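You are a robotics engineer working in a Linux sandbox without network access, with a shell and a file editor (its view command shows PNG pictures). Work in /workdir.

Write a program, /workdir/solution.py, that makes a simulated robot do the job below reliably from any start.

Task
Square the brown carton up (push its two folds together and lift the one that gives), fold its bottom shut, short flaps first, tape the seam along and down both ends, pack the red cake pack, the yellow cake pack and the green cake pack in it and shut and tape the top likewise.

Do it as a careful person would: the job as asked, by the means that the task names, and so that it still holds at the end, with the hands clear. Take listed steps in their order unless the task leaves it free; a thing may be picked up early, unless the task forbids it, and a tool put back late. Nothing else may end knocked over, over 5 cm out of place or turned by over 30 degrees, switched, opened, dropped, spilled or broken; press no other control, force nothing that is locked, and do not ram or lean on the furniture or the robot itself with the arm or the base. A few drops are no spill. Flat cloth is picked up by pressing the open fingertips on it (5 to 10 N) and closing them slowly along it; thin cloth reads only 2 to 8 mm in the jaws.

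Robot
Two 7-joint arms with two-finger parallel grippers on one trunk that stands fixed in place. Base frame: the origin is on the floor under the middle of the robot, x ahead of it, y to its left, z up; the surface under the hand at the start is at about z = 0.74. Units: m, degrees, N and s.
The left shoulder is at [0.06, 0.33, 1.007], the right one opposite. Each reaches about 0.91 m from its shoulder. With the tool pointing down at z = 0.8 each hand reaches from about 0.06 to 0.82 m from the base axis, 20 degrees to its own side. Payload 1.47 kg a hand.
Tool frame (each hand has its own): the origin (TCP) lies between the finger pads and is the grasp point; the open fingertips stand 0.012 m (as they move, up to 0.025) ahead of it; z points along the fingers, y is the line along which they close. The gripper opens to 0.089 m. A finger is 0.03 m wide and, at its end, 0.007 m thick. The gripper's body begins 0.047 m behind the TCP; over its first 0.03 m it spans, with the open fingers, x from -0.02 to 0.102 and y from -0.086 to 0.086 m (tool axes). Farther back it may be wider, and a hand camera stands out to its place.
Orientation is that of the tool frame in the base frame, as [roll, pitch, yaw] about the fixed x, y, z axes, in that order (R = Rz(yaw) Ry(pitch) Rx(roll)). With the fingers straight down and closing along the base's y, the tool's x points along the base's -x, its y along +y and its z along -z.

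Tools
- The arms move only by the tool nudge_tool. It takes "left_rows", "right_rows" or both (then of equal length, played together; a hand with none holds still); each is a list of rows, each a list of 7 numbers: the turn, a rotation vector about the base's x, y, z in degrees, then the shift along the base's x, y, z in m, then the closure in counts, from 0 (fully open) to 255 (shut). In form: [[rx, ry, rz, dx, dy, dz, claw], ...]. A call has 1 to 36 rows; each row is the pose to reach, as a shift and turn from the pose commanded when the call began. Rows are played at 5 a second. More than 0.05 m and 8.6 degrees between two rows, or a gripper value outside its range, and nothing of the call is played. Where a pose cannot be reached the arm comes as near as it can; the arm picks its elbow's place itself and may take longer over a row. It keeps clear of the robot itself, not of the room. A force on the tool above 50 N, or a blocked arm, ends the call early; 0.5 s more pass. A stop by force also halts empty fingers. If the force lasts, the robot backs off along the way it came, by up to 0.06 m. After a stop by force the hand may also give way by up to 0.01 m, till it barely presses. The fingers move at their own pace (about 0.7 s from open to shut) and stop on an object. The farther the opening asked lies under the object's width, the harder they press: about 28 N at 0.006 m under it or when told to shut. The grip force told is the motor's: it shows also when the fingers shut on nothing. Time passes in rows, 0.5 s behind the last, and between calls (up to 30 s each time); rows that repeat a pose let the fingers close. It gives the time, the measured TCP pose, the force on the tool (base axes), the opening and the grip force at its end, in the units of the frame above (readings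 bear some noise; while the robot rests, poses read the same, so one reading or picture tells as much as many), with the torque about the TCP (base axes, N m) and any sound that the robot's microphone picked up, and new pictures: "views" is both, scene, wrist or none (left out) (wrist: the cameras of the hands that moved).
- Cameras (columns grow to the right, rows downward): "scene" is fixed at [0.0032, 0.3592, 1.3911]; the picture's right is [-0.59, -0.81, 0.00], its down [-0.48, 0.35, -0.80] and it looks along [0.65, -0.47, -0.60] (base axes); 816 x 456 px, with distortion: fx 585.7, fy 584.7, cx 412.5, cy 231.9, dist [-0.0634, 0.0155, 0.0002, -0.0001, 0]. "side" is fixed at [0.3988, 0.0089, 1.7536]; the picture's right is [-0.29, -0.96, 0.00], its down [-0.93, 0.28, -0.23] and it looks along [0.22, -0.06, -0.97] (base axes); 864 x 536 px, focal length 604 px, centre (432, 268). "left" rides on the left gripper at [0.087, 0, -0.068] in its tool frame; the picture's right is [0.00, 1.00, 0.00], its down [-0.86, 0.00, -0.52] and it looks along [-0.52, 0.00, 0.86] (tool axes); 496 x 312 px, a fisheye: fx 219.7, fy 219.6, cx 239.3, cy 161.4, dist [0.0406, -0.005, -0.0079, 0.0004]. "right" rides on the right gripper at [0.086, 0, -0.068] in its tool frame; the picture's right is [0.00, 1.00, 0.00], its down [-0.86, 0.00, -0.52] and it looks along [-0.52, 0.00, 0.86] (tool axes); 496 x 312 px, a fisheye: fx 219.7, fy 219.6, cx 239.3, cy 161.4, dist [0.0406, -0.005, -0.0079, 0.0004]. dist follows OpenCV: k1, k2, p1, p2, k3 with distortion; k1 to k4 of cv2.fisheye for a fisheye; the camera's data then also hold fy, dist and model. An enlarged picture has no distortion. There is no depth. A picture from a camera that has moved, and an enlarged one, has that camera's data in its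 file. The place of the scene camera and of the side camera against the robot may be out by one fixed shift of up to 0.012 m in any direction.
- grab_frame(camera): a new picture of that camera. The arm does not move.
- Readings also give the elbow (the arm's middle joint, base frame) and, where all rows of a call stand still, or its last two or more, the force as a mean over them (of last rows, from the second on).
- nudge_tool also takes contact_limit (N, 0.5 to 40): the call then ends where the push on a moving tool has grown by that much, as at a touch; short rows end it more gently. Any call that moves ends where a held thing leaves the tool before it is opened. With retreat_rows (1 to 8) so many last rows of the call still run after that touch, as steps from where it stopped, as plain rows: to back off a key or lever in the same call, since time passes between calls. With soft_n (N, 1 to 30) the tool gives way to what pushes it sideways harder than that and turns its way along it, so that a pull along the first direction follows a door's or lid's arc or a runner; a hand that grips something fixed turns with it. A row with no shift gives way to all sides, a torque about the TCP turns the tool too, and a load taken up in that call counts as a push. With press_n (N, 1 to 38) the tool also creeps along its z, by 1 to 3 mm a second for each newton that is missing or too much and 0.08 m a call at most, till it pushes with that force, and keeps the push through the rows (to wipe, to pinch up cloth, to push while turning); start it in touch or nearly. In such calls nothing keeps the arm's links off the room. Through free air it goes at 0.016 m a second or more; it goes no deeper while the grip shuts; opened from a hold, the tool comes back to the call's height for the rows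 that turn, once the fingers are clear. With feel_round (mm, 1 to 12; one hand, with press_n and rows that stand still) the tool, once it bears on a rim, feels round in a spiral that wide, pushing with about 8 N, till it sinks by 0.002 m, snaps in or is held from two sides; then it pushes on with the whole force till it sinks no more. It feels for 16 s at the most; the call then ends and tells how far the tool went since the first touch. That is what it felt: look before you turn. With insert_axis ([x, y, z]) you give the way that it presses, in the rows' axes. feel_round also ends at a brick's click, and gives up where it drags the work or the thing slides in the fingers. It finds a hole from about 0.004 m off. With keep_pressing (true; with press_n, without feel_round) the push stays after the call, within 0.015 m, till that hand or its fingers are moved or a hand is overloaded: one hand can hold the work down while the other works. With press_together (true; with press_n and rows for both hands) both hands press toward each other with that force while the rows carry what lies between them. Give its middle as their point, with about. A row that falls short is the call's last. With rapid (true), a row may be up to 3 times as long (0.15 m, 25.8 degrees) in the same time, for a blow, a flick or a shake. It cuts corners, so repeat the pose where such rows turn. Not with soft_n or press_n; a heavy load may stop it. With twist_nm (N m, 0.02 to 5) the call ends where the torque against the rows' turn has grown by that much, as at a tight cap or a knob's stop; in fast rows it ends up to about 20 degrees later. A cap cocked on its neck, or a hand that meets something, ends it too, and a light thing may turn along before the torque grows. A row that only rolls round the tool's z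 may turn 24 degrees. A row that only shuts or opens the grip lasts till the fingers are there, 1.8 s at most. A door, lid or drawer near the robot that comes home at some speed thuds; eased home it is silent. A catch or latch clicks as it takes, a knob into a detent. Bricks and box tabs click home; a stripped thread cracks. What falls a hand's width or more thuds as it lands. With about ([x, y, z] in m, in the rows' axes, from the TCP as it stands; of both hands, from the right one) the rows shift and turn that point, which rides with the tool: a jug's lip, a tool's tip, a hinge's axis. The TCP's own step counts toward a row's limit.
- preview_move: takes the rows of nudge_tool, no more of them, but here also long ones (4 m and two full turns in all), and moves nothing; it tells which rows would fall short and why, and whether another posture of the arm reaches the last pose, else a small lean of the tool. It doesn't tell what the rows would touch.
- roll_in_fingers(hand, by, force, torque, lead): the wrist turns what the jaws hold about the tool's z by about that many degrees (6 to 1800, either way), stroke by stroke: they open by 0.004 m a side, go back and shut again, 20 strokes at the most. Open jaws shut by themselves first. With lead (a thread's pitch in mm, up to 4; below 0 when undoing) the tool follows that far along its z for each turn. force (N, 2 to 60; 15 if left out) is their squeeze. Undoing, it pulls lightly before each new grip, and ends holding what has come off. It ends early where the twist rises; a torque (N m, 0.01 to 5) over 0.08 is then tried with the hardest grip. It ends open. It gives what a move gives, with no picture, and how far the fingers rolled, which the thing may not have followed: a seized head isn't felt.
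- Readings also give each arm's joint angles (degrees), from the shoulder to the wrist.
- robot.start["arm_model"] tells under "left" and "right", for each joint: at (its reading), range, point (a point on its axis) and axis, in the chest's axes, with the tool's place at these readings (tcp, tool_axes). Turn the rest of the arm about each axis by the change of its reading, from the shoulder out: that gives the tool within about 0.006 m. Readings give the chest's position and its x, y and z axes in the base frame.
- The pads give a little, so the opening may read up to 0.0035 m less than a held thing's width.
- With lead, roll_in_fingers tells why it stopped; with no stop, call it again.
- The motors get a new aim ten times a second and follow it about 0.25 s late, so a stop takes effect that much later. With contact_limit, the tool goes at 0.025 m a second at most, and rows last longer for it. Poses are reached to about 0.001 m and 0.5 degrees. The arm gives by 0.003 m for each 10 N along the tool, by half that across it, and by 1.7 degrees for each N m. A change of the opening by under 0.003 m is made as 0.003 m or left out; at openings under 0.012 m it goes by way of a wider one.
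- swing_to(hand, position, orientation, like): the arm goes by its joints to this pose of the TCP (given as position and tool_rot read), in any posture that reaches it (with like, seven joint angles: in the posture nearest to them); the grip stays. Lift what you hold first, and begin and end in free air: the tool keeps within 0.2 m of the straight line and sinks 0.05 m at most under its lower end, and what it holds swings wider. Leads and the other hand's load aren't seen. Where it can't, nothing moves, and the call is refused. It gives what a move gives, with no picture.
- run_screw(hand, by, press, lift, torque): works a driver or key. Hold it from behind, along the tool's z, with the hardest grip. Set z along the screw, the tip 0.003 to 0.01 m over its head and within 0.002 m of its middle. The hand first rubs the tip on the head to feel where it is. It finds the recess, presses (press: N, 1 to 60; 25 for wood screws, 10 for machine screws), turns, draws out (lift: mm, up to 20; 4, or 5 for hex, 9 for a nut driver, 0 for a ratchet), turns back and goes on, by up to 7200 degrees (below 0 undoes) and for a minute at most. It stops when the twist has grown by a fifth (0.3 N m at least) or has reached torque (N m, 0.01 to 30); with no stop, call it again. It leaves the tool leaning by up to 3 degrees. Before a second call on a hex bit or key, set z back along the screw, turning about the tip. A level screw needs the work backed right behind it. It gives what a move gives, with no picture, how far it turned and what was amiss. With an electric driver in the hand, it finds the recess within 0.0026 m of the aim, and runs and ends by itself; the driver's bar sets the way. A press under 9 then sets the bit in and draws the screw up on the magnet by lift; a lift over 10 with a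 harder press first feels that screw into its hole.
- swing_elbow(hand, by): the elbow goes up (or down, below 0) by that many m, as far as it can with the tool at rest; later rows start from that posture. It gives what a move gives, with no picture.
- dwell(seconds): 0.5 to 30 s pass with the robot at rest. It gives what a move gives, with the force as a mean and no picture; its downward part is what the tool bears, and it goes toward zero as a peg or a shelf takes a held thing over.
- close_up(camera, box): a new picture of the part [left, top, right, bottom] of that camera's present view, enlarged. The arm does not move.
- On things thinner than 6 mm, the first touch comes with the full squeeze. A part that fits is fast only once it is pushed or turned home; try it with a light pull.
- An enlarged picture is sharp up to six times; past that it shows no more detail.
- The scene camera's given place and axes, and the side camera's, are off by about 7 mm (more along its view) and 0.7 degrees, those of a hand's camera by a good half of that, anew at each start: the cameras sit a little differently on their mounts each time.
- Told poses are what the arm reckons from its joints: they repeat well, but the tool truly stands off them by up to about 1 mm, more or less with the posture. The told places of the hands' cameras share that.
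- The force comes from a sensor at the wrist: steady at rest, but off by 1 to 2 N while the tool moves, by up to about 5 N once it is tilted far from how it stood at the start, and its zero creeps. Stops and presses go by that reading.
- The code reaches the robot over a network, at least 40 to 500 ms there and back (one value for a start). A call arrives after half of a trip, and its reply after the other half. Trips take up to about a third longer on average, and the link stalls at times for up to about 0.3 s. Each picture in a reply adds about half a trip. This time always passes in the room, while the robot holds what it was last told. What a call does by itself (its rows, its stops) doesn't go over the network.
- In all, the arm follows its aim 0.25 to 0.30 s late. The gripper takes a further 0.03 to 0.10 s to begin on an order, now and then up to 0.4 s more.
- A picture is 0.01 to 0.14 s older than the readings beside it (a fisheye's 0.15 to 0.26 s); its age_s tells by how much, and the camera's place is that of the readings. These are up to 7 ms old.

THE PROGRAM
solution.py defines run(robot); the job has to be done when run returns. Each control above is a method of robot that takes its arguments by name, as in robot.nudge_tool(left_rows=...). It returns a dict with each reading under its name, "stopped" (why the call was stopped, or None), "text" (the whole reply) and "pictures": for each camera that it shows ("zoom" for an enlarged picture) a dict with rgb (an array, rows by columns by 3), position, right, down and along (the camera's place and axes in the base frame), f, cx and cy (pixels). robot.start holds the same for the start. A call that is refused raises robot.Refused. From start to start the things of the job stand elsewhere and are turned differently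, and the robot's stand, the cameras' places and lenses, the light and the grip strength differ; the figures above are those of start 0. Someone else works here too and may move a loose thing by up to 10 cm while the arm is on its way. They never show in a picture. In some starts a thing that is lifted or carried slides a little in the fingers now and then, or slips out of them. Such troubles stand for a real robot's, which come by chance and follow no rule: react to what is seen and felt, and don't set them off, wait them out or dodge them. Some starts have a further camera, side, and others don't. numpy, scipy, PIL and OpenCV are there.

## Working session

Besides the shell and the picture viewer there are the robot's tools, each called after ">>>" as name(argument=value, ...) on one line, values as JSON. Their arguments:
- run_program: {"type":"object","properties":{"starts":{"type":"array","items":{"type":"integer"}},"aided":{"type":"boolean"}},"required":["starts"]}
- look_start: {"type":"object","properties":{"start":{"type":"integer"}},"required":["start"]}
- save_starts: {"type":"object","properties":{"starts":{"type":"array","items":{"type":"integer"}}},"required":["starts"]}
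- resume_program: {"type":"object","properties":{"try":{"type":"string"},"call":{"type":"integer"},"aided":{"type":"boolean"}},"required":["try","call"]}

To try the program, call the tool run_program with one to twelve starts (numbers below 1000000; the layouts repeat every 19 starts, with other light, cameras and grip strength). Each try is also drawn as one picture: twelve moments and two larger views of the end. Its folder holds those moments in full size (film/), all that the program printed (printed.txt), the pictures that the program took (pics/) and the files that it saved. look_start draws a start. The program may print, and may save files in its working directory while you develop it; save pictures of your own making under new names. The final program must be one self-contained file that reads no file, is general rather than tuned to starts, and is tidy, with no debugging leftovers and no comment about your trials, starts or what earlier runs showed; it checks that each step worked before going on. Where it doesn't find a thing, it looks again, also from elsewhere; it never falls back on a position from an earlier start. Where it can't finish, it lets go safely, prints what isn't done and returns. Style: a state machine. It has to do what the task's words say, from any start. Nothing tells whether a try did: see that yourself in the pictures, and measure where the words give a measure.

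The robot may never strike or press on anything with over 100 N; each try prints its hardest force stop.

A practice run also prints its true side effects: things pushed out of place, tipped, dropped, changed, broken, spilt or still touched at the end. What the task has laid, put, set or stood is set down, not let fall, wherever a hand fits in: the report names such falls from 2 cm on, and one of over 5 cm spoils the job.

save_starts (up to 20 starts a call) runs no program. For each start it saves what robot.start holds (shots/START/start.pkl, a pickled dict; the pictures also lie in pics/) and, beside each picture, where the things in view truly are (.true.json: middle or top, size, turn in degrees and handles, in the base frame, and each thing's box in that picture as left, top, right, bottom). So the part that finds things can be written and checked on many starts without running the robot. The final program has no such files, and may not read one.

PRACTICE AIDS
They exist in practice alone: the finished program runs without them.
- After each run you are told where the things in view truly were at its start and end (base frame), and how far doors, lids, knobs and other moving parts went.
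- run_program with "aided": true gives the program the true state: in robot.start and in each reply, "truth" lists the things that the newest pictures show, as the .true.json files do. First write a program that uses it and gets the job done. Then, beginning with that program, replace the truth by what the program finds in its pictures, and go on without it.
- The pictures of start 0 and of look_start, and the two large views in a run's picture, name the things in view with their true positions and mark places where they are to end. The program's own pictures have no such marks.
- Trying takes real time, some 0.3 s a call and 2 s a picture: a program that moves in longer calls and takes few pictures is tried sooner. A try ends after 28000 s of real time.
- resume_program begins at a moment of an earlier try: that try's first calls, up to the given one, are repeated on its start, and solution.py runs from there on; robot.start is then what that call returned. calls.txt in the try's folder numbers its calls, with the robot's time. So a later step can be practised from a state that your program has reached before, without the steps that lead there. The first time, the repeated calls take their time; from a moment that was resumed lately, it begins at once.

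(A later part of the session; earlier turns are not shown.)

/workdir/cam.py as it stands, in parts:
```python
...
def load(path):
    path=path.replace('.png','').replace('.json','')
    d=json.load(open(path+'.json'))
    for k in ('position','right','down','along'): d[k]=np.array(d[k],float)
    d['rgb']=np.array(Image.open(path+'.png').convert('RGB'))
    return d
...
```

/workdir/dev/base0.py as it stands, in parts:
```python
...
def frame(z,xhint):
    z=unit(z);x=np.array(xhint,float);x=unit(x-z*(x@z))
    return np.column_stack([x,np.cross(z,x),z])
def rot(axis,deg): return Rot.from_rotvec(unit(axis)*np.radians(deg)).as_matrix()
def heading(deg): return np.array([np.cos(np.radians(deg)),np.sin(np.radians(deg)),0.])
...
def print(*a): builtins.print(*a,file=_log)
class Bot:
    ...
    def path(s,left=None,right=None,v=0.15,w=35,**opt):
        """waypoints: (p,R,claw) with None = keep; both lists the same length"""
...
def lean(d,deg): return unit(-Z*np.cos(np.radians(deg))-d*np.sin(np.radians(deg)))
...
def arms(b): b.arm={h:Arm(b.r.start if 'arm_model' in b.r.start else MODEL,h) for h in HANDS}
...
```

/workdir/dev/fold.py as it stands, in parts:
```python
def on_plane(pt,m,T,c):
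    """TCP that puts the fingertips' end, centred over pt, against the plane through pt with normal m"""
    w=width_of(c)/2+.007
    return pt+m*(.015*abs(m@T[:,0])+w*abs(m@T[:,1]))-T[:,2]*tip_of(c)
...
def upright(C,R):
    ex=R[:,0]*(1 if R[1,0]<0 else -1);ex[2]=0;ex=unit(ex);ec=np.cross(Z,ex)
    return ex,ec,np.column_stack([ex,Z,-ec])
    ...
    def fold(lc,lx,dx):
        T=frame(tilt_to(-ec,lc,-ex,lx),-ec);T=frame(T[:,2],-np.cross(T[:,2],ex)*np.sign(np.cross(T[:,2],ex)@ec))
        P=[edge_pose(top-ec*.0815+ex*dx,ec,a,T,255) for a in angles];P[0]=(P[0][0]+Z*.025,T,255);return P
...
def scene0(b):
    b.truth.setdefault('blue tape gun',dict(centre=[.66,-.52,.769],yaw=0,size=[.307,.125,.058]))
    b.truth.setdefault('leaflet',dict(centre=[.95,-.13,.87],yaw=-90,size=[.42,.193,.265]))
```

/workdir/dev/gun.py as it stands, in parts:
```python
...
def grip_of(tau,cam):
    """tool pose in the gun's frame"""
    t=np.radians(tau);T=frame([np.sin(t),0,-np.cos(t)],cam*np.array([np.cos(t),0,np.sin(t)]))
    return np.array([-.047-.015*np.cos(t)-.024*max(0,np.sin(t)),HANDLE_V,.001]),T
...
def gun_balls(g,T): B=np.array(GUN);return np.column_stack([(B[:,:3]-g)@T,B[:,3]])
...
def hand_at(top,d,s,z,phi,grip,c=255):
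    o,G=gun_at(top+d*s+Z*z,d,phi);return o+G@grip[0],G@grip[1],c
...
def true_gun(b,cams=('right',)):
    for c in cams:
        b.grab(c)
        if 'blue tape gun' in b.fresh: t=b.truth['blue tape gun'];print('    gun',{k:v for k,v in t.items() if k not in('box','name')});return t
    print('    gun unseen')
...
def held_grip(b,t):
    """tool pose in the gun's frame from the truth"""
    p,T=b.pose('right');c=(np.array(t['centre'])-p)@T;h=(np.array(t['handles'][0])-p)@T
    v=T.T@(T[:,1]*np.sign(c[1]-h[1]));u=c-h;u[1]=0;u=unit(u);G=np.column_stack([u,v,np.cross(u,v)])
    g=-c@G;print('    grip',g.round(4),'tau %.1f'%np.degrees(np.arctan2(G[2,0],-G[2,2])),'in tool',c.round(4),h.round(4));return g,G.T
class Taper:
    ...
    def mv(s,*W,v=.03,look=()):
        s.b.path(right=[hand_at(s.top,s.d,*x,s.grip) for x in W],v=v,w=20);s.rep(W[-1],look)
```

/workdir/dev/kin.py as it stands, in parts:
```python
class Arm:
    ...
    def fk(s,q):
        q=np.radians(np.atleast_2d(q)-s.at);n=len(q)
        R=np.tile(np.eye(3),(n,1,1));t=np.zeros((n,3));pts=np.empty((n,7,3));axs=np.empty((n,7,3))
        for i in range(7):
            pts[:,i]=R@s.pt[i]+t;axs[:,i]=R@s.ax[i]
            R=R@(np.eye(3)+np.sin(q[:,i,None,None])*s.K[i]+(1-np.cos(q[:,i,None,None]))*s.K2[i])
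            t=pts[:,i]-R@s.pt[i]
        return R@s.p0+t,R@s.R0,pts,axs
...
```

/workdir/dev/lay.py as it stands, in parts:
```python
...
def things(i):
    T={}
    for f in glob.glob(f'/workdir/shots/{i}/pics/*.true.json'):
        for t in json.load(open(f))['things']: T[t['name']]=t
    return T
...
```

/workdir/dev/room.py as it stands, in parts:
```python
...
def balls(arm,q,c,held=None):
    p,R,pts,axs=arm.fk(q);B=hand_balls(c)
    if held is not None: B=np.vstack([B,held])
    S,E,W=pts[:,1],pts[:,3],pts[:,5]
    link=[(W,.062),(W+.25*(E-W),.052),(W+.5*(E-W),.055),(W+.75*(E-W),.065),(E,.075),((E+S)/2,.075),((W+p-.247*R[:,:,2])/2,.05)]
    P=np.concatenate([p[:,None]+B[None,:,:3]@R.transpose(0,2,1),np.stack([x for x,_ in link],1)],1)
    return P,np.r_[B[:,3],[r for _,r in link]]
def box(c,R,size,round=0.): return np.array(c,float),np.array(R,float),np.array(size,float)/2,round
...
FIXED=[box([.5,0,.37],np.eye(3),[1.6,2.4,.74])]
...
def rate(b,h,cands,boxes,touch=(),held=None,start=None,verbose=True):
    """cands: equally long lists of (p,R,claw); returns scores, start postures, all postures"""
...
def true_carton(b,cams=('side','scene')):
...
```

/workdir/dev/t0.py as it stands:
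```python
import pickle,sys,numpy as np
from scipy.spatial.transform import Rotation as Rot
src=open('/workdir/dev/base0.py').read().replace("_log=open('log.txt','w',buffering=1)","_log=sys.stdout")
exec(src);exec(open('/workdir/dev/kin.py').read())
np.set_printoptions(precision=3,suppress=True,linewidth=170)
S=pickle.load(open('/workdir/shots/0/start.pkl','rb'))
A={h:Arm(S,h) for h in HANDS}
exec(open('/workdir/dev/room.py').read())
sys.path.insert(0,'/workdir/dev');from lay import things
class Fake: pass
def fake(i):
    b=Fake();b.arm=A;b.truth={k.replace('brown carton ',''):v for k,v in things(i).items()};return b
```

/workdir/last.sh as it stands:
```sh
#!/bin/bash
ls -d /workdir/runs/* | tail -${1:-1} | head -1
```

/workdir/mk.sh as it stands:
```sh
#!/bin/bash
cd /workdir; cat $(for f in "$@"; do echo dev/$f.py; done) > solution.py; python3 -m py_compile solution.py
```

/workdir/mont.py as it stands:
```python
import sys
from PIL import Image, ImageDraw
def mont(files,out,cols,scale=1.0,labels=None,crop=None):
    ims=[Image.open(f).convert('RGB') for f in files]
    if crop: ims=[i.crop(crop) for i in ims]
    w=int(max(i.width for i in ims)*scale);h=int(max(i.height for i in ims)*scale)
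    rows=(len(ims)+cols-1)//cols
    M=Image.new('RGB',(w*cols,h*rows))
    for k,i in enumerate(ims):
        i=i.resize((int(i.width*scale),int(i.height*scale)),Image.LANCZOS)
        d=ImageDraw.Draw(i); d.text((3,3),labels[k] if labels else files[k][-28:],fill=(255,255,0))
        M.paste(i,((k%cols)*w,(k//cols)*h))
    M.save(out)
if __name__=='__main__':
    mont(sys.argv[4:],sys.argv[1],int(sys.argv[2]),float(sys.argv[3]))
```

>>> resume_program(try="028_start0", call=203, aided=true)

```text
start 0: the program ran to its end; ended at 349 s after 24 calls; force stops 0; side effects: order back bottom is still touched; order front bottom is still touched; order gun is still touched; picture: runs/030_start0/film.png
truly, at the start (base frame, m): brown carton middle [0.583, -0.168, 0.742], turned -117.0 degrees; red cake pack middle [0.583, 0.136, 0.759], turned -107.0 degrees; brown carton inside top [0.547, -0.15, 0.823], turned -117.0 degrees; yellow cake pack middle [0.624, 0.28, 0.759], turned -2.0 degrees; green cake pack middle [0.728, 0.133, 0.759], turned 178.0 degrees; brown carton back bottom flap middle [0.433, -0.271, 0.751], turned to 0.0 degrees (shut 90.0, open 0.0); brown carton right bottom flap middle [0.425, -0.295, 0.745], turned to -0.0 degrees (shut 90.0, open 0.0); brown carton front bottom flap middle [0.506, -0.128, 0.742], turned to 0.0 degrees (shut 90.0, open 0.0); brown carton back wall middle [0.51, -0.31, 0.751], turned to 178.0 degrees (shut 90.0, open 0.0); brown carton left bottom flap middle [0.521, -0.108, 0.748], turned to 0.0 degrees (shut 90.0, open 0.0); brown carton left wall middle [0.594, -0.145, 0.748], turned to 2.0 degrees (shut 90.0, open 0.0); brown carton back top flap middle [0.587, -0.349, 0.751], turned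 to 0.0 degrees (shut 90.0, open 0.0); brown carton front top flap middle [0.66, -0.207, 0.742], turned to 0.0 degrees (shut 90.0, open 0.0); brown carton left top flap middle [0.668, -0.183, 0.748], turned to 0.0 degrees (shut 90.0, open 0.0)
truly, at the end (base frame, m): brown carton middle [0.42, -0.134, 0.866], turned -84.0 degrees; red cake pack middle [0.583, 0.136, 0.759], turned -107.0 degrees; brown carton inside top [0.501, -0.125, 0.906], turned -84.0 degrees; yellow cake pack middle [0.624, 0.28, 0.759], turned -2.0 degrees; green cake pack middle [0.728, 0.133, 0.759], turned 178.0 degrees; brown carton left bottom flap middle [0.494, -0.059, 0.908], turned to 90.0 degrees (shut 90.0, open 0.0); brown carton back bottom flap middle [0.542, -0.12, 0.912], turned to 90.3 degrees (shut 90.0, open 0.0); brown carton front bottom flap middle [0.46, -0.13, 0.912], turned to 90.3 degrees (shut 90.0, open 0.0); brown carton left wall middle [0.489, -0.019, 0.866], turned to 90.0 degrees (shut 90.0, open 0.0); blue tape gun middle [0.517, -0.279, 1.053], turned 99.0 degrees; brown carton back wall middle [0.583, -0.116, 0.866], turned to 90.0 degrees (shut 90.0, open 0.0); brown carton right bottom flap middle [0.508, -0.191, 0.908], turned to 90.0 degrees (shut 90.0, open 0.0); brown carton left top flap middle [0.489, -0.019, 0.784], turned to -0.0 degrees (shut 90.0, open 0.0); brown carton right wall middle [0.513, -0.231, 0.866], turned to 90.0 degrees (shut 90.0, open 0.0); brown carton front top flap middle [0.42, -0.134, 0.78], turned to 0.3 degrees (shut 90.0, open 0.0); brown carton right top flap middle [0.513, -0.231, 0.784], turned to 0.0 degrees (shut 90.0, open 0.0)
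truly, parts that move: brown carton back bottom flap turns from 90 (shut) to 0 (open) degrees: 0 at the start, 0 to 90.3 on the way, 90.3 at the end; brown carton right bottom flap turns from 90 (shut) to 0 (open) degrees: -0 at the start, -0 to 90 on the way, 90 at the end; brown carton front bottom flap turns from 90 (shut) to 0 (open) degrees: 0 at the start, 0 to 90.3 on the way, 90.3 at the end; brown carton back wall turns from 90 (shut) to 0 (open) degrees: 178 at the start, 90 to 178 on the way, 90 at the end; brown carton left bottom flap turns from 90 (shut) to 0 (open) degrees: 0 at the start, 0 to 90 on the way, 90 at the end; brown carton left wall turns from 90 (shut) to 0 (open) degrees: 2 at the start, 2 to 90 on the way, 90 at the end; brown carton back top flap turns from 90 (shut) to 0 (open) degrees: 0 at the start, 0 to 0 on the way, 0 at the end; brown carton front top flap turns from 90 (shut) to 0 (open) degrees: 0 at the start, -0.5 to 0.3 on the way, 0.3 at the end
```

```bash
cd /workdir; R=$(./last.sh); echo $R; cat $R/log.txt | cut -c1-200; python3 mont.py v/a.png 3 0.7 $(ls $R/pics/*zoom.png | tail -6)
```

```text
/workdir/runs/030_start0
    true C [ 0.5045 -0.149   0.8662] yaw -83.7 top [-0.  0. -1.] tilt 0.0 th 90.0 bbf=90.3 fbf=90.3 lbf=90.0 rbf=90.0
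    gun {'centre': [0.511, -0.216, 1.074], 'size': [0.307, 0.125, 0.058], 'yaw': -83.0, 'tilt': 90, 'foot_top_z': [0.911, 1.237], 'handles': [[0.507, -0.181, 1.162]]}
    grip [-0.0746 -0.0161  0.0005] tau 48.6 in tool [ 0.049  -0.0161  0.0563] [-0.0127  0.0002 -0.0138]
[3] (-0.02, 0.01, 100) roller [-16.4   2.8  12.9] F [-0.6 -0.4  5.7] L [ 1.9 -0.2  9.8] w 0.0221 rip 
[4] (0, 0.011, 120) roller [ 2.3  2.5 12.2] F [-0.2 -0.3  2.2] L [ 1.2 -0.6  9.2] w 0.0221 rip 
[5] (0, 0.011, 130) roller [ 1.2  2.2 12.8] F [-0.4 -1.   3.1] L [ 1.4 -0.3  9.5] w 0.0221  
[8] (0, 0.011, 135) roller [ 1.3  1.9 23.9] F [-1.6 -2.  15.4] L [ 1.3 -0.4  9.7] w 0.0221  
  off right 0.0142 ["right joints allow a turn about the tool's z of"]
[9] (0, 0.011, 139) roller [-1.  -0.5 31.5] F [-5.6 -2.  24.2] L [ 1.5 -0.2  9.6] w 0.0223  
  off right 0.0202 ["right joints allow a turn about the tool's z of"]
[10] (0, 0.011, 143) roller [-5.2 -2.3 38.6] F [-10.7  -0.3  30.9] L [ 1.1 -0.7  9.4] w 0.0228  
  off right 0.0255 ["right joints allow a turn about the tool's z of"]
[13] (0, 0.011, 147) roller [-11.4  -3.8  42.8] F [-17.3  -0.2  35.2] L [ 1.7 -0.5  9.6] w 0.024  
  off right 0.0243 ["right joints allow a turn about the tool's z of"]
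[14] (0, 0.011, 151) roller [-13.4  -5.6  40.6] F [-18.6  -0.5  31. ] L [ 5.1 -0.8  9.2] w 0.0276  
  off right 0.0236 ["right joints allow a turn about the tool's z of"]
[17] (0.02, 0.011, 151) roller [ 6.9 -6.  39.4] F [-18.   -0.5  30. ] L [ 4.7 -0.8  8.8] w 0.0276  
[20] (0.0, 0.06, 130) roller [ 1.6  2.3 60.5] F [-0.3 -0.9  0. ] L [ 2.6 -0.5  8.8] w 0.0221  
```

View /workdir/v/a.png

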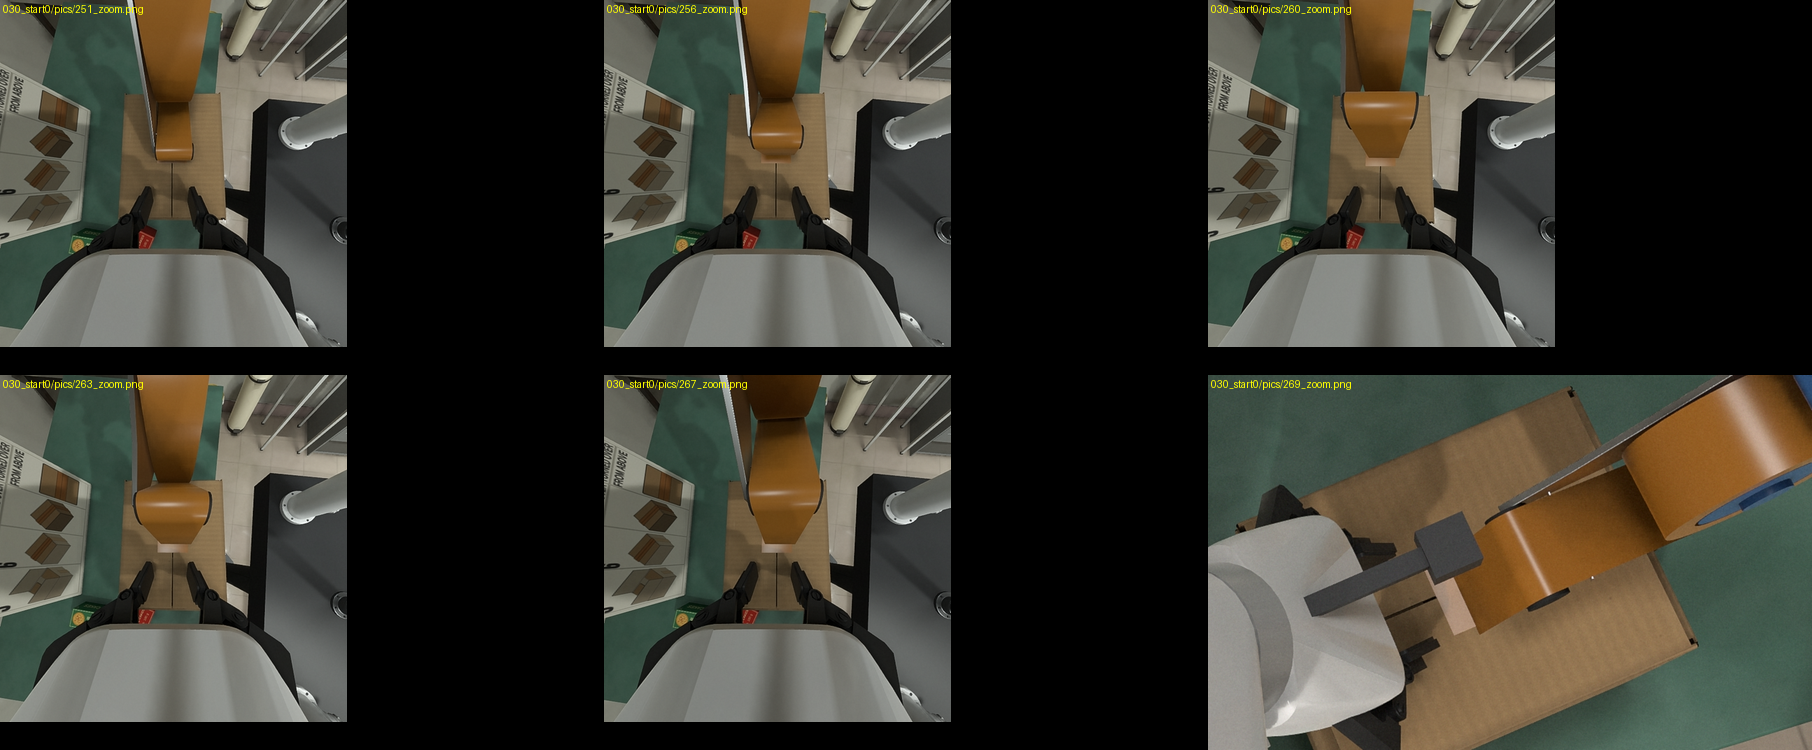

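```bash
cd /workdir
tail -1 runs/030_start0/calls.txt; cat > dev/e22.py <<'E'
def run(robot):
    b=Bot(robot);arms(b);scene0(b);b.claw={'left':95,'right':255}
    C,R=true_carton(b,('side',));ex,ec,U=upright(C,R);top=C+Z*.0472;d=-ex
    grip=held_grip(b,true_gun(b));t=Taper(b,top,d,grip)
    t.mv((-.03,.07,110),look=('left',));t.mv((-.04,.10,100),look=('left',));t.mv((-.05,.14,95),look=('left',));t.mv((-.08,.17,95),look=('left',))
    t.mv((-.16,.17,95),look=('left',));t.mv((-.26,.17,95),look=('left','side','true'))
E
./mk.sh base0 kin room fold gun e22
```

```text
227 349.2 s close_up
```

>>> resume_program(try="030_start0", call=227, aided=true)

```text
start 0: the program ran to its end; ended at 370 s after 23 calls; force stops 0; side effects: order back bottom is still touched; order front bottom is still touched; order gun is still touched; picture: runs/031_start0/film.png
truly, at the start (base frame, m): brown carton middle [0.583, -0.168, 0.742], turned -117.0 degrees; red cake pack middle [0.583, 0.136, 0.759], turned -107.0 degrees; brown carton inside top [0.547, -0.15, 0.823], turned -117.0 degrees; yellow cake pack middle [0.624, 0.28, 0.759], turned -2.0 degrees; green cake pack middle [0.728, 0.133, 0.759], turned 178.0 degrees; brown carton back bottom flap middle [0.433, -0.271, 0.751], turned to 0.0 degrees (shut 90.0, open 0.0); brown carton right bottom flap middle [0.425, -0.295, 0.745], turned to -0.0 degrees (shut 90.0, open 0.0); brown carton front bottom flap middle [0.506, -0.128, 0.742], turned to 0.0 degrees (shut 90.0, open 0.0); brown carton back wall middle [0.51, -0.31, 0.751], turned to 178.0 degrees (shut 90.0, open 0.0); brown carton left bottom flap middle [0.521, -0.108, 0.748], turned to 0.0 degrees (shut 90.0, open 0.0);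 brown carton left wall middle [0.594, -0.145, 0.748], turned to 2.0 degrees (shut 90.0, open 0.0); brown carton back top flap middle [0.587, -0.349, 0.751], turned to 0.0 degrees (shut 90.0, open 0.0); brown carton front top flap middle [0.66, -0.207, 0.742], turned to 0.0 degrees (shut 90.0, open 0.0); brown carton left top flap middle [0.668, -0.183, 0.748], turned to 0.0 degrees (shut 90.0, open 0.0)
truly, at the end (base frame, m): brown carton middle [0.42, -0.134, 0.866], turned -84.0 degrees; red cake pack middle [0.583, 0.136, 0.759], turned -107.0 degrees; brown carton inside top [0.501, -0.125, 0.906], turned -84.0 degrees; yellow cake pack middle [0.624, 0.28, 0.759], turned -2.0 degrees; green cake pack middle [0.728, 0.133, 0.759], turned 178.0 degrees; brown carton left bottom flap middle [0.494, -0.059, 0.908], turned to 90.0 degrees (shut 90.0, open 0.0); brown carton back bottom flap middle [0.542, -0.121, 0.912], turned to 90.3 degrees (shut 90.0, open 0.0); brown carton front bottom flap middle [0.46, -0.13, 0.912], turned to 90.3 degrees (shut 90.0, open 0.0); brown carton left wall middle [0.49, -0.019, 0.866], turned to 90.0 degrees (shut 90.0, open 0.0); blue tape gun middle [0.537, -0.444, 1.219], turned 100.0 degrees; brown carton back wall middle [0.583, -0.116, 0.866], turned to 90.0 degrees (shut 90.0, open 0.0); brown carton right bottom flap middle [0.509, -0.191, 0.908], turned to 90.0 degrees (shut 90.0, open 0.0); brown carton left top flap middle [0.49, -0.019, 0.784], turned to -0.0 degrees (shut 90.0, open 0.0); brown carton right wall middle [0.513, -0.231, 0.866], turned to 90.0 degrees (shut 90.0, open 0.0); brown carton front top flap middle [0.42, -0.134, 0.78], turned to 0.2 degrees (shut 90.0, open 0.0); brown carton right top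 flap middle [0.513, -0.231, 0.784], turned to 0.0 degrees (shut 90.0, open 0.0)
truly, parts that move: brown carton back bottom flap turns from 90 (shut) to 0 (open) degrees: 0 at the start, 0 to 90.3 on the way, 90.3 at the end; brown carton right bottom flap turns from 90 (shut) to 0 (open) degrees: -0 at the start, -0 to 90 on the way, 90 at the end; brown carton front bottom flap turns from 90 (shut) to 0 (open) degrees: 0 at the start, 0 to 90.3 on the way, 90.3 at the end; brown carton back wall turns from 90 (shut) to 0 (open) degrees: 178 at the start, 90 to 178 on the way, 90 at the end; brown carton left bottom flap turns from 90 (shut) to 0 (open) degrees: 0 at the start, 0 to 90 on the way, 90 at the end; brown carton left wall turns from 90 (shut) to 0 (open) degrees: 2 at the start, 2 to 90 on the way, 90 at the end; brown carton back top flap turns from 90 (shut) to 0 (open) degrees: 0 at the start, 0 to 0 on the way, 0 at the end; brown carton front top flap turns from 90 (shut) to 0 (open) degrees: 0 at the start, -0.5 to 0.3 on the way, 0.2 at the end
```

```bash
cd /workdir; R=$(./last.sh); cat $R/log.txt | cut -c1-200; python3 mont.py v/a.png 4 0.6 $(ls $R/pics/*zoom.png | tail -7)
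```

```text
    true C [ 0.5011 -0.125   0.8662] yaw -83.6 top [-0.  0. -1.] tilt 0.1 th 90.0 bbf=90.3 fbf=90.3 lbf=90.0 rbf=90.0
    gun {'centre': [0.517, -0.279, 1.053], 'size': [0.307, 0.125, 0.058], 'yaw': 99.0, 'tilt': 89, 'foot_top_z': [0.895, 1.21], 'handles': [[0.524, -0.326, 1.135]]}
    grip [-0.0688 -0.0169  0.0005] tau 47.9 in tool [ 0.0458 -0.0169  0.0514] [-0.0167 -0.     -0.0178]
[3] (-0.03, 0.07, 110) roller [-31.1  -0.9  70. ] F [-0.5 -0.7 -0.1] L [ 2.2 -0.8  8.6] w 0.0221  
[6] (-0.04, 0.1, 100) roller [-40.    0.7 100.8] F [ 0.1 -0.3 -0.1] L [ 2.3 -0.7  8.8] w 0.0221 snap 
[9] (-0.05, 0.14, 95) roller [-51.1   0.2 139.9] F [-0.1 -0.1 -0.4] L [ 2.1 -1.1  8.7] w 0.0221  
[12] (-0.08, 0.17, 95) roller [-8.080e+01  1.000e-01  1.703e+02] F [ 0.1 -0.3 -0.3] L [ 2.3 -0.8  8.9] w 0.0221  
[15] (-0.16, 0.17, 95) roller [-160.8    0.5  170. ] F [ 0.   0.  -0.2] L [ 2.7 -0.7  8.8] w 0.0221  
-62 is not a number from 0 to 312
[18] (-0.26, 0.17, 95) roller [-260.9    0.4  170.1] F [-0.1 -0.1 -0.1] L [ 2.5 -0.8  8.9] w 0.0221  
-100 is not a number from 0 to 312
    true C [ 0.5014 -0.1251  0.8663] yaw -83.7 top [-0.  0. -1.] tilt 0.0 th 90.0 bbf=90.3 fbf=90.3 lbf=90.0 rbf=90.0
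```

View /workdir/v/a.png

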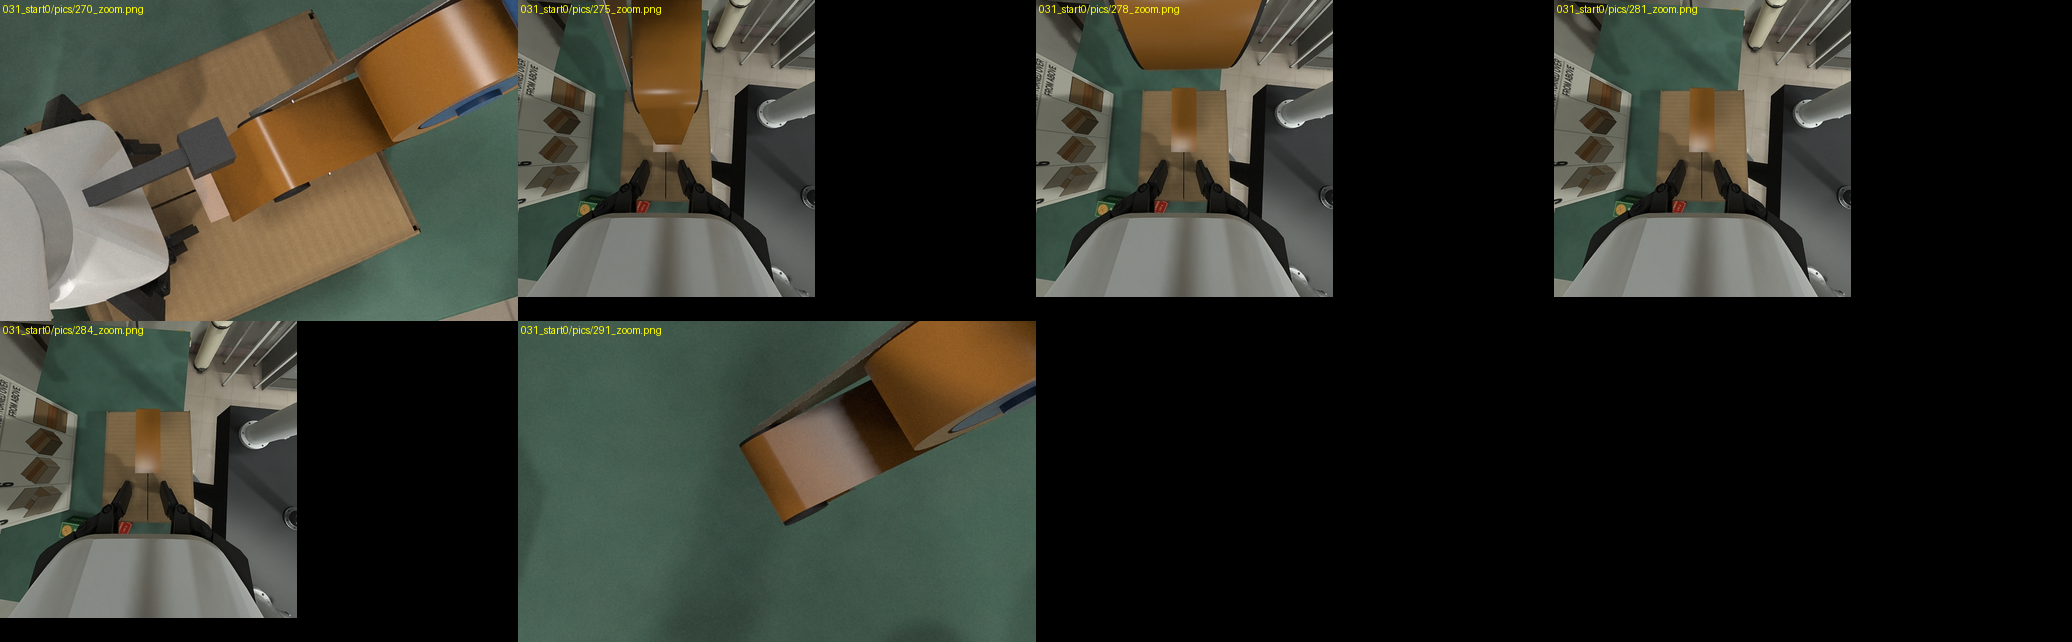

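```bash
cd /workdir
cat dev/lay.py; python3 - <<'E'
import sys;sys.path.insert(0,'/workdir/dev')
from lay import things
import pickle
for i in range(19):
    T=things(i);S=pickle.load(open(f'/workdir/shots/{i}/start.pkl','rb'))
    f=lambda n:'%5.2f %5.2f %4d'%(*T[n]['centre'][:2],T[n]['yaw']) if n in T else ' '*16
    print('%2d'%i,'C',f('brown carton'),'| G',f('blue tape gun'),'| L',f('leaflet'),'|',f('red cake pack'),'|',f('yellow cake pack'),'|',f('green cake pack'),'side' if 'side' in S['pictures'] else '',S['pictures']['scene']['position'].__repr__()[:40])
E
```

```text
import json,glob,numpy as np,cv2
def things(i):
    T={}
    for f in glob.glob(f'/workdir/shots/{i}/pics/*.true.json'):
        for t in json.load(open(f))['things']: T[t['name']]=t
    return T
if __name__=='__main__':
    s=260;W=int(1.3*s);H=int(1.0*s)
    M=np.full((4*H,5*W,3),255,np.uint8)
    for i in range(19):
        T=things(i);im=M[(i//5)*H:(i//5+1)*H,(i%5)*W:(i%5+1)*W]
        px=lambda p:(int((0.5-p[1])*s),int((1.1-p[0])*s))
        def rect(c,yaw,x0,x1,y0,y1,col):
            a=np.radians(yaw);ex=np.array([np.cos(a),np.sin(a)]);ey=np.array([-ex[1],ex[0]])
            cv2.polylines(im,[np.array([px(np.array(c[:2])+x*ex+y*ey) for x,y in((x0,y0),(x1,y0),(x1,y1),(x0,y1))])],True,col,1,cv2.LINE_AA)
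        for x in (.2,.4,.6,.8,1.): cv2.line(im,px((x,.5)),px((x,-.8)),(230,230,230))
        for y in (.4,.2,0,-.2,-.4,-.6): cv2.line(im,px((.1,y)),px((1.1,y)),(230,230,230) if y else (180,180,180))
        for n,t in T.items():
            if n=='brown carton': rect(t['centre'],t['yaw'],-.105,.265,-.127,.127,(0,80,150));rect(t['centre'],t['yaw'],-.105,.105,-.127,.127,(0,80,150))
            elif 'carton' in n and 'leaf' not in n: continue
            elif 'size' in t: rect(t['centre'],t['yaw'],-t['size'][0]/2,t['size'][0]/2,-t['size'][1]/2,t['size'][1]/2,(200,0,0) if 'gun' in n else (0,150,0) if 'pack' in n else (0,0,0))
        cv2.putText(im,str(i),(3,15),0,.5,(0,0,0));cv2.rectangle(im,(0,0),(W-1,H-1),(0,0,0))
    cv2.imwrite('/workdir/v/a.png',M)
    print({n for i in range(19) for n in things(i) if 'flap' not in n and 'wall' not in n})
 0 C  0.58 -0.17 -117 | G                  | L                  |  0.58  0.14 -107 |  0.62  0.28   -2 |  0.73  0.13  178 side array([0.0032, 0.3592, 1.3911])
 1 C  0.53 -0.09 -103 | G                  | L                  |  0.54  0.26 -130 |  0.48  0.12 -160 |  0.71  0.08 -153 side array([ 0.4639, -0.7923,  1.4511])
 2 C  0.55 -0.00  -95 | G                  | L  0.83 -0.02 -109 |  0.41  0.18  -67 |  0.54  0.27  -52 |  0.77  0.28   -2 side array([ 0.8033, -0.482 ,  1.5079])
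 3 C  0.48 -0.18 -103 | G                  | L                  |  0.70 -0.10 -126 |  0.44  0.09 -161 |  0.71  0.08  -76 side array([ 0.2092, -0.7411,  1.3902])
 4 C  0.57 -0.10  -77 | G                  | L                  |  0.48  0.11   86 |  0.57  0.18 -105 |  0.76  0.14 -121 side array([ 0.374 , -0.5642,  1.5443])
 5 C  0.47 -0.10  -49 | G                  | L                  |  0.36  0.26   76 |  0.49  0.20 -111 |  0.65  0.26   25 side array([ 0.2231, -0.7109,  1.4391])
 6 C                  | G  0.60 -0.46  -22 | L  0.97 -0.19  -76 |  0.49  0.09   39 |  0.63  0.16 -106 |  0.75  0.10  -96 side array([0.046 , 0.2315, 1.5391])
 7 C  0.61 -0.09 -104 | G                  | L                  |  0.49  0.19 -112 |  0.66  0.26  179 |  0.70  0.18  174 side array([ 0.3271, -0.6741,  1.4658])
 8 C  0.46 -0.17  -76 | G                  | L                  |  0.44  0.04 -107 |  0.56  0.04 -109 |  0.78  0.06  -73 side array([ 0.2315, -0.6843,  1.5017])
 9 C                  | G                  | L                  |  0.45  0.17 -117 |  0.60  0.15   83 |  0.68  0.29  162 side array([ 0.5146, -0.5347,  1.6236])
10 C  0.49 -0.13  -22 | G  0.59 -0.49   10 | L                  |  0.41  0.19  179 |  0.40  0.06  -86 |  0.65  0.10  130 side array([-0.0373,  0.8296,  1.5556])
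11 C  0.52 -0.25  -75 | G                  | L                  |  0.47  0.22  -20 |  0.63 -0.01  -73 |  0.42 -0.03 -165 side array([ 0.0805, -1.0909,  2.1851])
12 C  0.52 -0.17  -90 | G                  | L                  |  0.41  0.17   98 |  0.53  0.07  -93 |  0.68  0.14  -30 side array([ 0.3538, -0.7593,  1.4832])
13 C  0.68 -0.20  -76 | G  0.67 -0.57    1 | L                  |  0.49  0.04  147 |  0.66  0.10 -113 |  0.81  0.07   41 side array([0.5932, 0.5785, 1.3863])
14 C  0.65 -0.05  -98 | G                  | L                  |  0.54  0.24 -134 |  0.68  0.21 -100 |  0.88  0.22 -105 side array([0.664 , 0.5908, 1.5817])
15 C  0.52 -0.20  -94 | G                  | L                  |  0.49 -0.01 -176 |  0.55  0.11   83 |  0.77  0.12 -114 side array([ 0.4382, -0.8461,  1.3578])
16 C  0.62 -0.07  -78 | G                  | L                  |  0.49  0.15   55 |  0.64  0.22 -105 |  0.78  0.15   38 side array([0.3952, 0.6779, 1.406 ])
17 C  0.38 -0.05  -71 | G                  | L                  |  0.34  0.15  -81 |  0.52  0.14   78 |  0.64  0.21 -120 side array([ 0.3453, -0.6712,  1.4459])
18 C  0.61 -0.19  -73 | G  0.68 -0.54    1 | L                  |  0.55  0.06   66 |  0.72  0.02   19 |  0.70  0.20 -115 side array([-0.1286,  0.5435,  2.1953])
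```

```bash
cd /workdir; cat > dev/t2.py <<'E'
exec(open('/workdir/dev/t0.py').read());exec(open('/workdir/dev/fold.py').read());exec(open('/workdir/dev/gun.py').read())
b=fake(0)
W=[(-.16,.0,88),(-.12,-.04,88),(-.12,0,88),(-.108,.012,85),(-.04,.012,75),(.03,.012,60),(.08,.012,50),(.108,.012,46),(.12,0,46),(.12,-.04,46),(.16,-.02,50),(.19,.02,55)]
a=A['right'];q0=np.random.default_rng(0).uniform(a.lo,a.hi,(3000,7));pts=a.fk(q0)[2]
q0=q0[(pts[:,3,2]>1.1)&(pts[:,3,0]>0)&(pts[:,5,0]>.15)&(q0[:,3]>60)][:80]
hs=list(range(90,201,10));g=grip_of(48,1)
print('heading        ',' '.join('%5d'%h for h in hs))
for cx,cy,tz in [(x,y,z) for z in (.9135,.834) for x in (.45,.52,.59) for y in (-.1,-.2)]:
    c=[[hand_at(np.array([cx,cy,tz]),heading(h),*w,g) for w in W] for h in hs]
    s,Q=rate(b,'right',c,FIXED,start=q0)
    print(cx,cy,'%.2f'%tz,' '.join('%4.1f%s'%(max(-.9,x.min()),'cjre'[x.argmin()]) for x in b.parts))
    if cx==.52 and cy==-.1:
        for k in (3,5,7): print('      ',hs[k],Q[k,0].round(0),Q[k,5].round(0),Q[k,-1].round(0),a.fk(Q[k,[0,5,-1]])[2][:,3].round(2).tolist())
E
time python3 dev/t2.py
```

```text
heading            90   100   110   120   130   140   150   160   170   180   190   200
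0.45 -0.1 0.91  0.1r  1.0e  1.0e  0.7j  1.0j  1.0e  0.5j -0.9r -0.5r -0.9e -0.9r  0.2r
0.45 -0.2 0.91  1.0e  1.0e  0.7j  0.8j  0.9j  0.7j  0.0j -0.9e -0.9r -0.7r  0.1j  0.3r
0.52 -0.1 0.91 -0.9e  0.9r  1.0e  0.6j  0.8r  0.0r -0.9r -0.9r -0.5r -0.0r -0.9e -0.9e
       120 [ -70.   79.  124.  114.  -81.   76. -160.] [ -47.   42.  123.  120.  -84.   84. -131.] [   6.   19.   81.   98.  -72.   86. -126.] [[0.2, -0.58, 1.09], [0.21, -0.43, 1.24], [0.16, -0.27, 1.28]]
       140 [-13.  61. 111.  27. 105. -87. -27.] [-43.  26. 119. 113. 108. -63.  38.] [-40. -10. 119.  99. 135. -58.  36.] [[0.31, -0.34, 1.17], [0.17, -0.37, 1.28], [0.03, -0.25, 1.29]]
       160 [ 134.  -40. -104.   80.   -8.   59.  127.] [ 55. -40. -18. 147. -21.  22. 149.] [ 49. -55.  16. 155. -14.  32. 169.] [[0.23, -0.44, 1.22], [-0.01, -0.46, 1.26], [-0.09, -0.48, 1.22]]
0.52 -0.2 0.91  1.0e  1.0j  0.8r  1.0e  0.7j -0.9r -0.9r -0.9r -0.9r -0.9r -0.9e -0.9e
0.59 -0.1 0.91 -0.9e  0.3r  1.0j  0.3j -0.9r -0.9r -0.9r -0.9r -0.9e -0.9e -0.9e -0.9e
0.59 -0.2 0.91  0.7r  0.9j  0.4j  0.0r -0.9r -0.9r -0.9r -0.9r -0.9e -0.9e -0.9e -0.9e
0.45 -0.1 0.83  0.8r  1.0e  1.0e  0.9r  1.0e  0.8r  0.9j  0.5j -0.9e -0.9e -0.9e -0.9r
0.45 -0.2 0.83  0.0r  0.7j  1.0e  1.0e  1.0e  0.7j  0.4j  0.1j -0.9e -0.9r  0.0j  0.5j
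0.52 -0.1 0.83  0.2r  1.0e  1.0e  0.8j  0.8r  1.0e -0.1e -0.9r -0.9r -0.9e -0.9e -0.9e
       120 [121. -39. -88.  95. 134. -46.   8.] [109.  19. -58. 102. 144. -43.  37.] [ 98.  45. -41.  62. 156. -65.  34.] [[0.2, -0.46, 1.24], [0.06, -0.2, 1.27], [0.06, -0.09, 1.19]]
       140 [-35.  65. 102.  66. 117. -69. -14.] [-56.  16. 123. 127. 105. -46.  51.] [-52. -10. 136. 113. 124. -52.  55.] [[0.3, -0.44, 1.14], [0.13, -0.35, 1.3], [0.04, -0.24, 1.29]]
       160 [ 130.  -46. -102.   91.  -14.   49.  127.] [ 53. -35. -22. 157. -29.   7. 155.] [ 42. -56.  26. 166.  -6.  18. 168.] [[0.24, -0.46, 1.2], [-0.0, -0.44, 1.28], [-0.11, -0.46, 1.21]]
0.52 -0.2 0.83  0.9r  1.0e  1.0e  1.0e  0.9j  0.7j -0.9e -0.9e -0.9e -0.9e  0.2j -0.9r
0.59 -0.1 0.83 -0.9e  0.9r  1.0e  0.5r  0.4r -0.9r -0.9r -0.9r  0.1r -0.9e -0.9e -0.9e
0.59 -0.2 0.83  1.0e  1.0e  0.9j  1.0e  0.0r -0.9r -0.9r -0.9r -0.9r -0.9e -0.9e -0.9e
real	0m5.209s
user	0m5.207s
sys	0m0.152s
```

```bash
cd /workdir; cat > dev/t3.py <<'E'
exec(open('/workdir/dev/t0.py').read());exec(open('/workdir/dev/fold.py').read());exec(open('/workdir/dev/gun.py').read())
b=fake(0)
W=[(-.16,.0,86),(-.12,-.04,86),(-.12,0,86),(-.108,.012,83),(-.04,.012,72),(.03,.012,60),(.08,.012,52),(.108,.012,48),(.12,0,48),(.12,-.04,48),(.15,-.01,52),(.17,.04,58)]
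def sd(h,n):
    a=A[h];q0=np.random.default_rng(0).uniform(a.lo,a.hi,(6000,7));pts=a.fk(q0)[2]
    return q0[(pts[:,3,2]>1.1)&(pts[:,3,0]>0)&(pts[:,5,0]>.15)&(q0[:,3]>60)][:n]
qr,ql=sd('right',80),sd('left',20)
hs=list(range(90,141,10));g=grip_of(48,1);held=gun_balls(*g)
for cx,cy,tz in [(x,y,z) for z in (.9135,.834) for x,y in ((.45,-.15),(.52,-.1),(.52,-.2),(.58,-.1),(.58,-.2))]:
    top=np.array([cx,cy,tz]);out=[]
    for h in hs:
        d=heading(h);w=np.cross(Z,d)
        s,Q=rate(b,'right',[[hand_at(top,d,*x,g) for x in W]],FIXED,start=qr);pr=b.parts[0].min()
        if pr<0: out.append('%-26s'%'-');continue
        P,r=balls(A['right'],Q[0,[6,7,9,10,11]],255,held);B=[box(p,np.eye(3),[0,0,0],x) for PP in P for p,x in zip(PP,r)]
        opts=[(s_,w_,dirn,l,cam) for s_,w_ in ((-.05,-.03),(0,-.055),(.05,-.06)) for dirn in (-40,-65,-90) for l in (20,35,50) for cam in (0,90,180,270)]
        def mk(s_,w_,dirn,l,cam):
            e=heading(h+dirn);T=frame(lean(e,l),rot(Z,cam)@e);return [(on_plane(top+d*s_+w*w_,Z,T,200),T,200)]
        s2,_=rate(b,'left',[mk(*o) for o in opts],FIXED+B,start=ql);i=s2.argmax();x=b.parts[i]
        out.append('%3.1f|%4.1f%s %-15s'%(pr,x.min(),'cjre'[x.argmin()],'%d,%d,%d,%d'%(opts[i][0]*100,opts[i][2],opts[i][3],opts[i][4])))
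    print(cx,cy,'%.2f'%tz,' '.join(out))
E
time python3 dev/t3.py
```

```text
0.45 -0.15 0.91 1.0| 0.4c 5,-40,50,270    1.0| 0.7r 5,-65,50,270    1.0| 1.0e 0,-65,50,270    1.0| 1.0e 0,-65,50,0      1.0| 1.0e 0,-65,50,0      1.0| 1.0e 0,-65,50,270   
0.52 -0.1 0.91 0.0|-0.5c 5,-40,50,0      1.0| 0.5c 5,-40,50,270    1.0| 0.7r 5,-65,50,0      0.6| 1.0e 0,-65,50,0      0.9| 1.0e 0,-65,50,0      0.3| 1.0e 0,-65,50,0     
0.52 -0.2 0.91 1.0|-2.1e 5,-40,20,0      1.0| 0.5c 5,-40,50,270    0.9| 0.6c 0,-40,50,270    1.0| 0.9c 5,-65,50,0      0.8| 1.0e 0,-65,50,0      -                         
0.58 -0.1 0.91 -                          0.7|-0.2c 5,-40,50,180    1.0| 0.5c 5,-40,50,270    0.4| 0.6c 0,-40,50,270    -                          -                         
0.58 -0.2 0.91 1.0|-23.6e 5,-40,20,0      1.0|-5.1e 5,-40,50,90     0.5| 0.5c 5,-40,50,270    0.6| 0.6c 0,-40,50,270    -                          -                         
0.45 -0.15 0.83 1.0| 0.4c 5,-40,50,270    1.0| 0.8r 5,-65,50,270    1.0| 0.6c 0,-40,50,270    1.0| 1.0e 0,-65,50,270    1.0| 1.0e 0,-65,50,0      1.0| 1.0e 0,-65,50,0     
0.52 -0.1 0.83 0.8|-0.5r -5,-40,20,90    1.0| 0.5c 5,-40,50,270    1.0| 0.9c 5,-65,50,0      0.7| 1.0e 0,-65,50,270    1.0| 1.0e 0,-65,50,0      1.0| 1.0e 0,-65,50,0     
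0.52 -0.2 0.83 1.0|-1.9c 5,-40,20,0      1.0| 0.5c 5,-40,50,270    1.0| 0.5c 0,-40,50,270    1.0| 0.9c 5,-65,50,0      0.9| 1.0e 0,-65,50,0      0.9| 1.0e 0,-65,50,0     
0.58 -0.1 0.83 0.1|-1.9c 5,-40,20,90     1.0|-0.4c 5,-40,50,180    1.0| 0.5c 5,-40,50,270    0.9| 0.8r 5,-65,50,0      0.6| 1.0e 0,-65,50,0      -                         
0.58 -0.2 0.83 1.0|-17.5e 5,-40,20,0      1.0|-2.1c 5,-40,35,0      0.9| 0.5c 5,-40,50,270    1.0| 0.6c 0,-40,50,270    0.6| 0.9c 5,-65,50,0      -                         
real	1m2.554s
user	0m58.655s
sys	0m4.095s
```

```bash
cd /workdir; cat > dev/t4.py <<'E'
exec(open('/workdir/dev/t0.py').read())
a=A['right']
g=np.array([81.,-70,-47,122,-66,74,-145]);m=np.array([28.,-28,-28,115,-91,22,-24]);q=np.array([2.,-7,-19,112,-104,-4,37])
s=2*q-m;print('start',s,2*m-g)
for n,(x,y) in dict(full=(s,g),half=(s,m),quarter=(s,q),eighth=(s,(s+q)/2),q2=(q,m),h2=(m,g)).items():
    p,R,pts,_=a.fk(np.linspace(x,y,30));d=p[-1]-p[0];f=np.clip((p-p[0])@d/(d@d),0,1);dev=np.linalg.norm(p-p[0]-f[:,None]*d,axis=1).max()
    P,r=balls(a,np.linspace(x,y,30),255)
    print(n,'dev %.3f sink %.3f'%(dev,min(p[0,2],p[-1,2])-p[:,2].min()),p[0],p[-1],'elbow',pts[-1,3])
E
python3 dev/t4.py; sed -n '152,166p' runs/027_start0/calls.txt; cat runs/027_start0/printed.txt | head -5
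```

```text
start [ -24.   14.  -10.  109. -117.  -30.   98.] [ -25.   14.   -9.  108. -116.  -30.   97.]
full dev 0.202 sink 0.000 [ 0.612 -0.497  0.984] [ 0.528 -0.373  1.174] elbow [ 0.057 -0.596  1.141]
half dev 0.060 sink 0.000 [ 0.612 -0.497  0.984] [ 0.587 -0.406  1.36 ] elbow [-0.014 -0.397  1.287]
quarter dev 0.018 sink 0.000 [ 0.612 -0.497  0.984] [ 0.654 -0.424  1.206] elbow [ 0.074 -0.347  1.304]
eighth dev 0.005 sink 0.000 [ 0.612 -0.497  0.984] [ 0.651 -0.46   1.093] elbow [ 0.125 -0.356  1.296]
q2 dev 0.016 sink 0.000 [ 0.654 -0.424  1.206] [ 0.587 -0.406  1.36 ] elbow [-0.014 -0.397  1.287]
h2 dev 0.050 sink 0.000 [ 0.587 -0.406  1.36 ] [ 0.528 -0.373  1.174] elbow [ 0.057 -0.596  1.141]
152 287.3 s grab_frame
153 287.5 s grab_frame
154 287.7 s grab_frame
155 289.6 s swing_to
156 291.9 s swing_to
157 293.9 s swing_to
158 297.1 s swing_to
159 297.2 s grab_frame
160 299.7 s swing_to
161 301.0 s nudge_tool
162 303.8 s nudge_tool
163 303.9 s grab_frame
164 304.1 s grab_frame
165 307.3 s nudge_tool
166 307.4 s grab_frame
```

```bash
cd /workdir
python3 mont.py v/a.png 5 0.75 $(for i in 1 2 5 9 10 11 13 14 17 18; do echo shots/$i/pics/000_left.png shots/$i/pics/000_right.png; done)
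```

```text
(no output)
```

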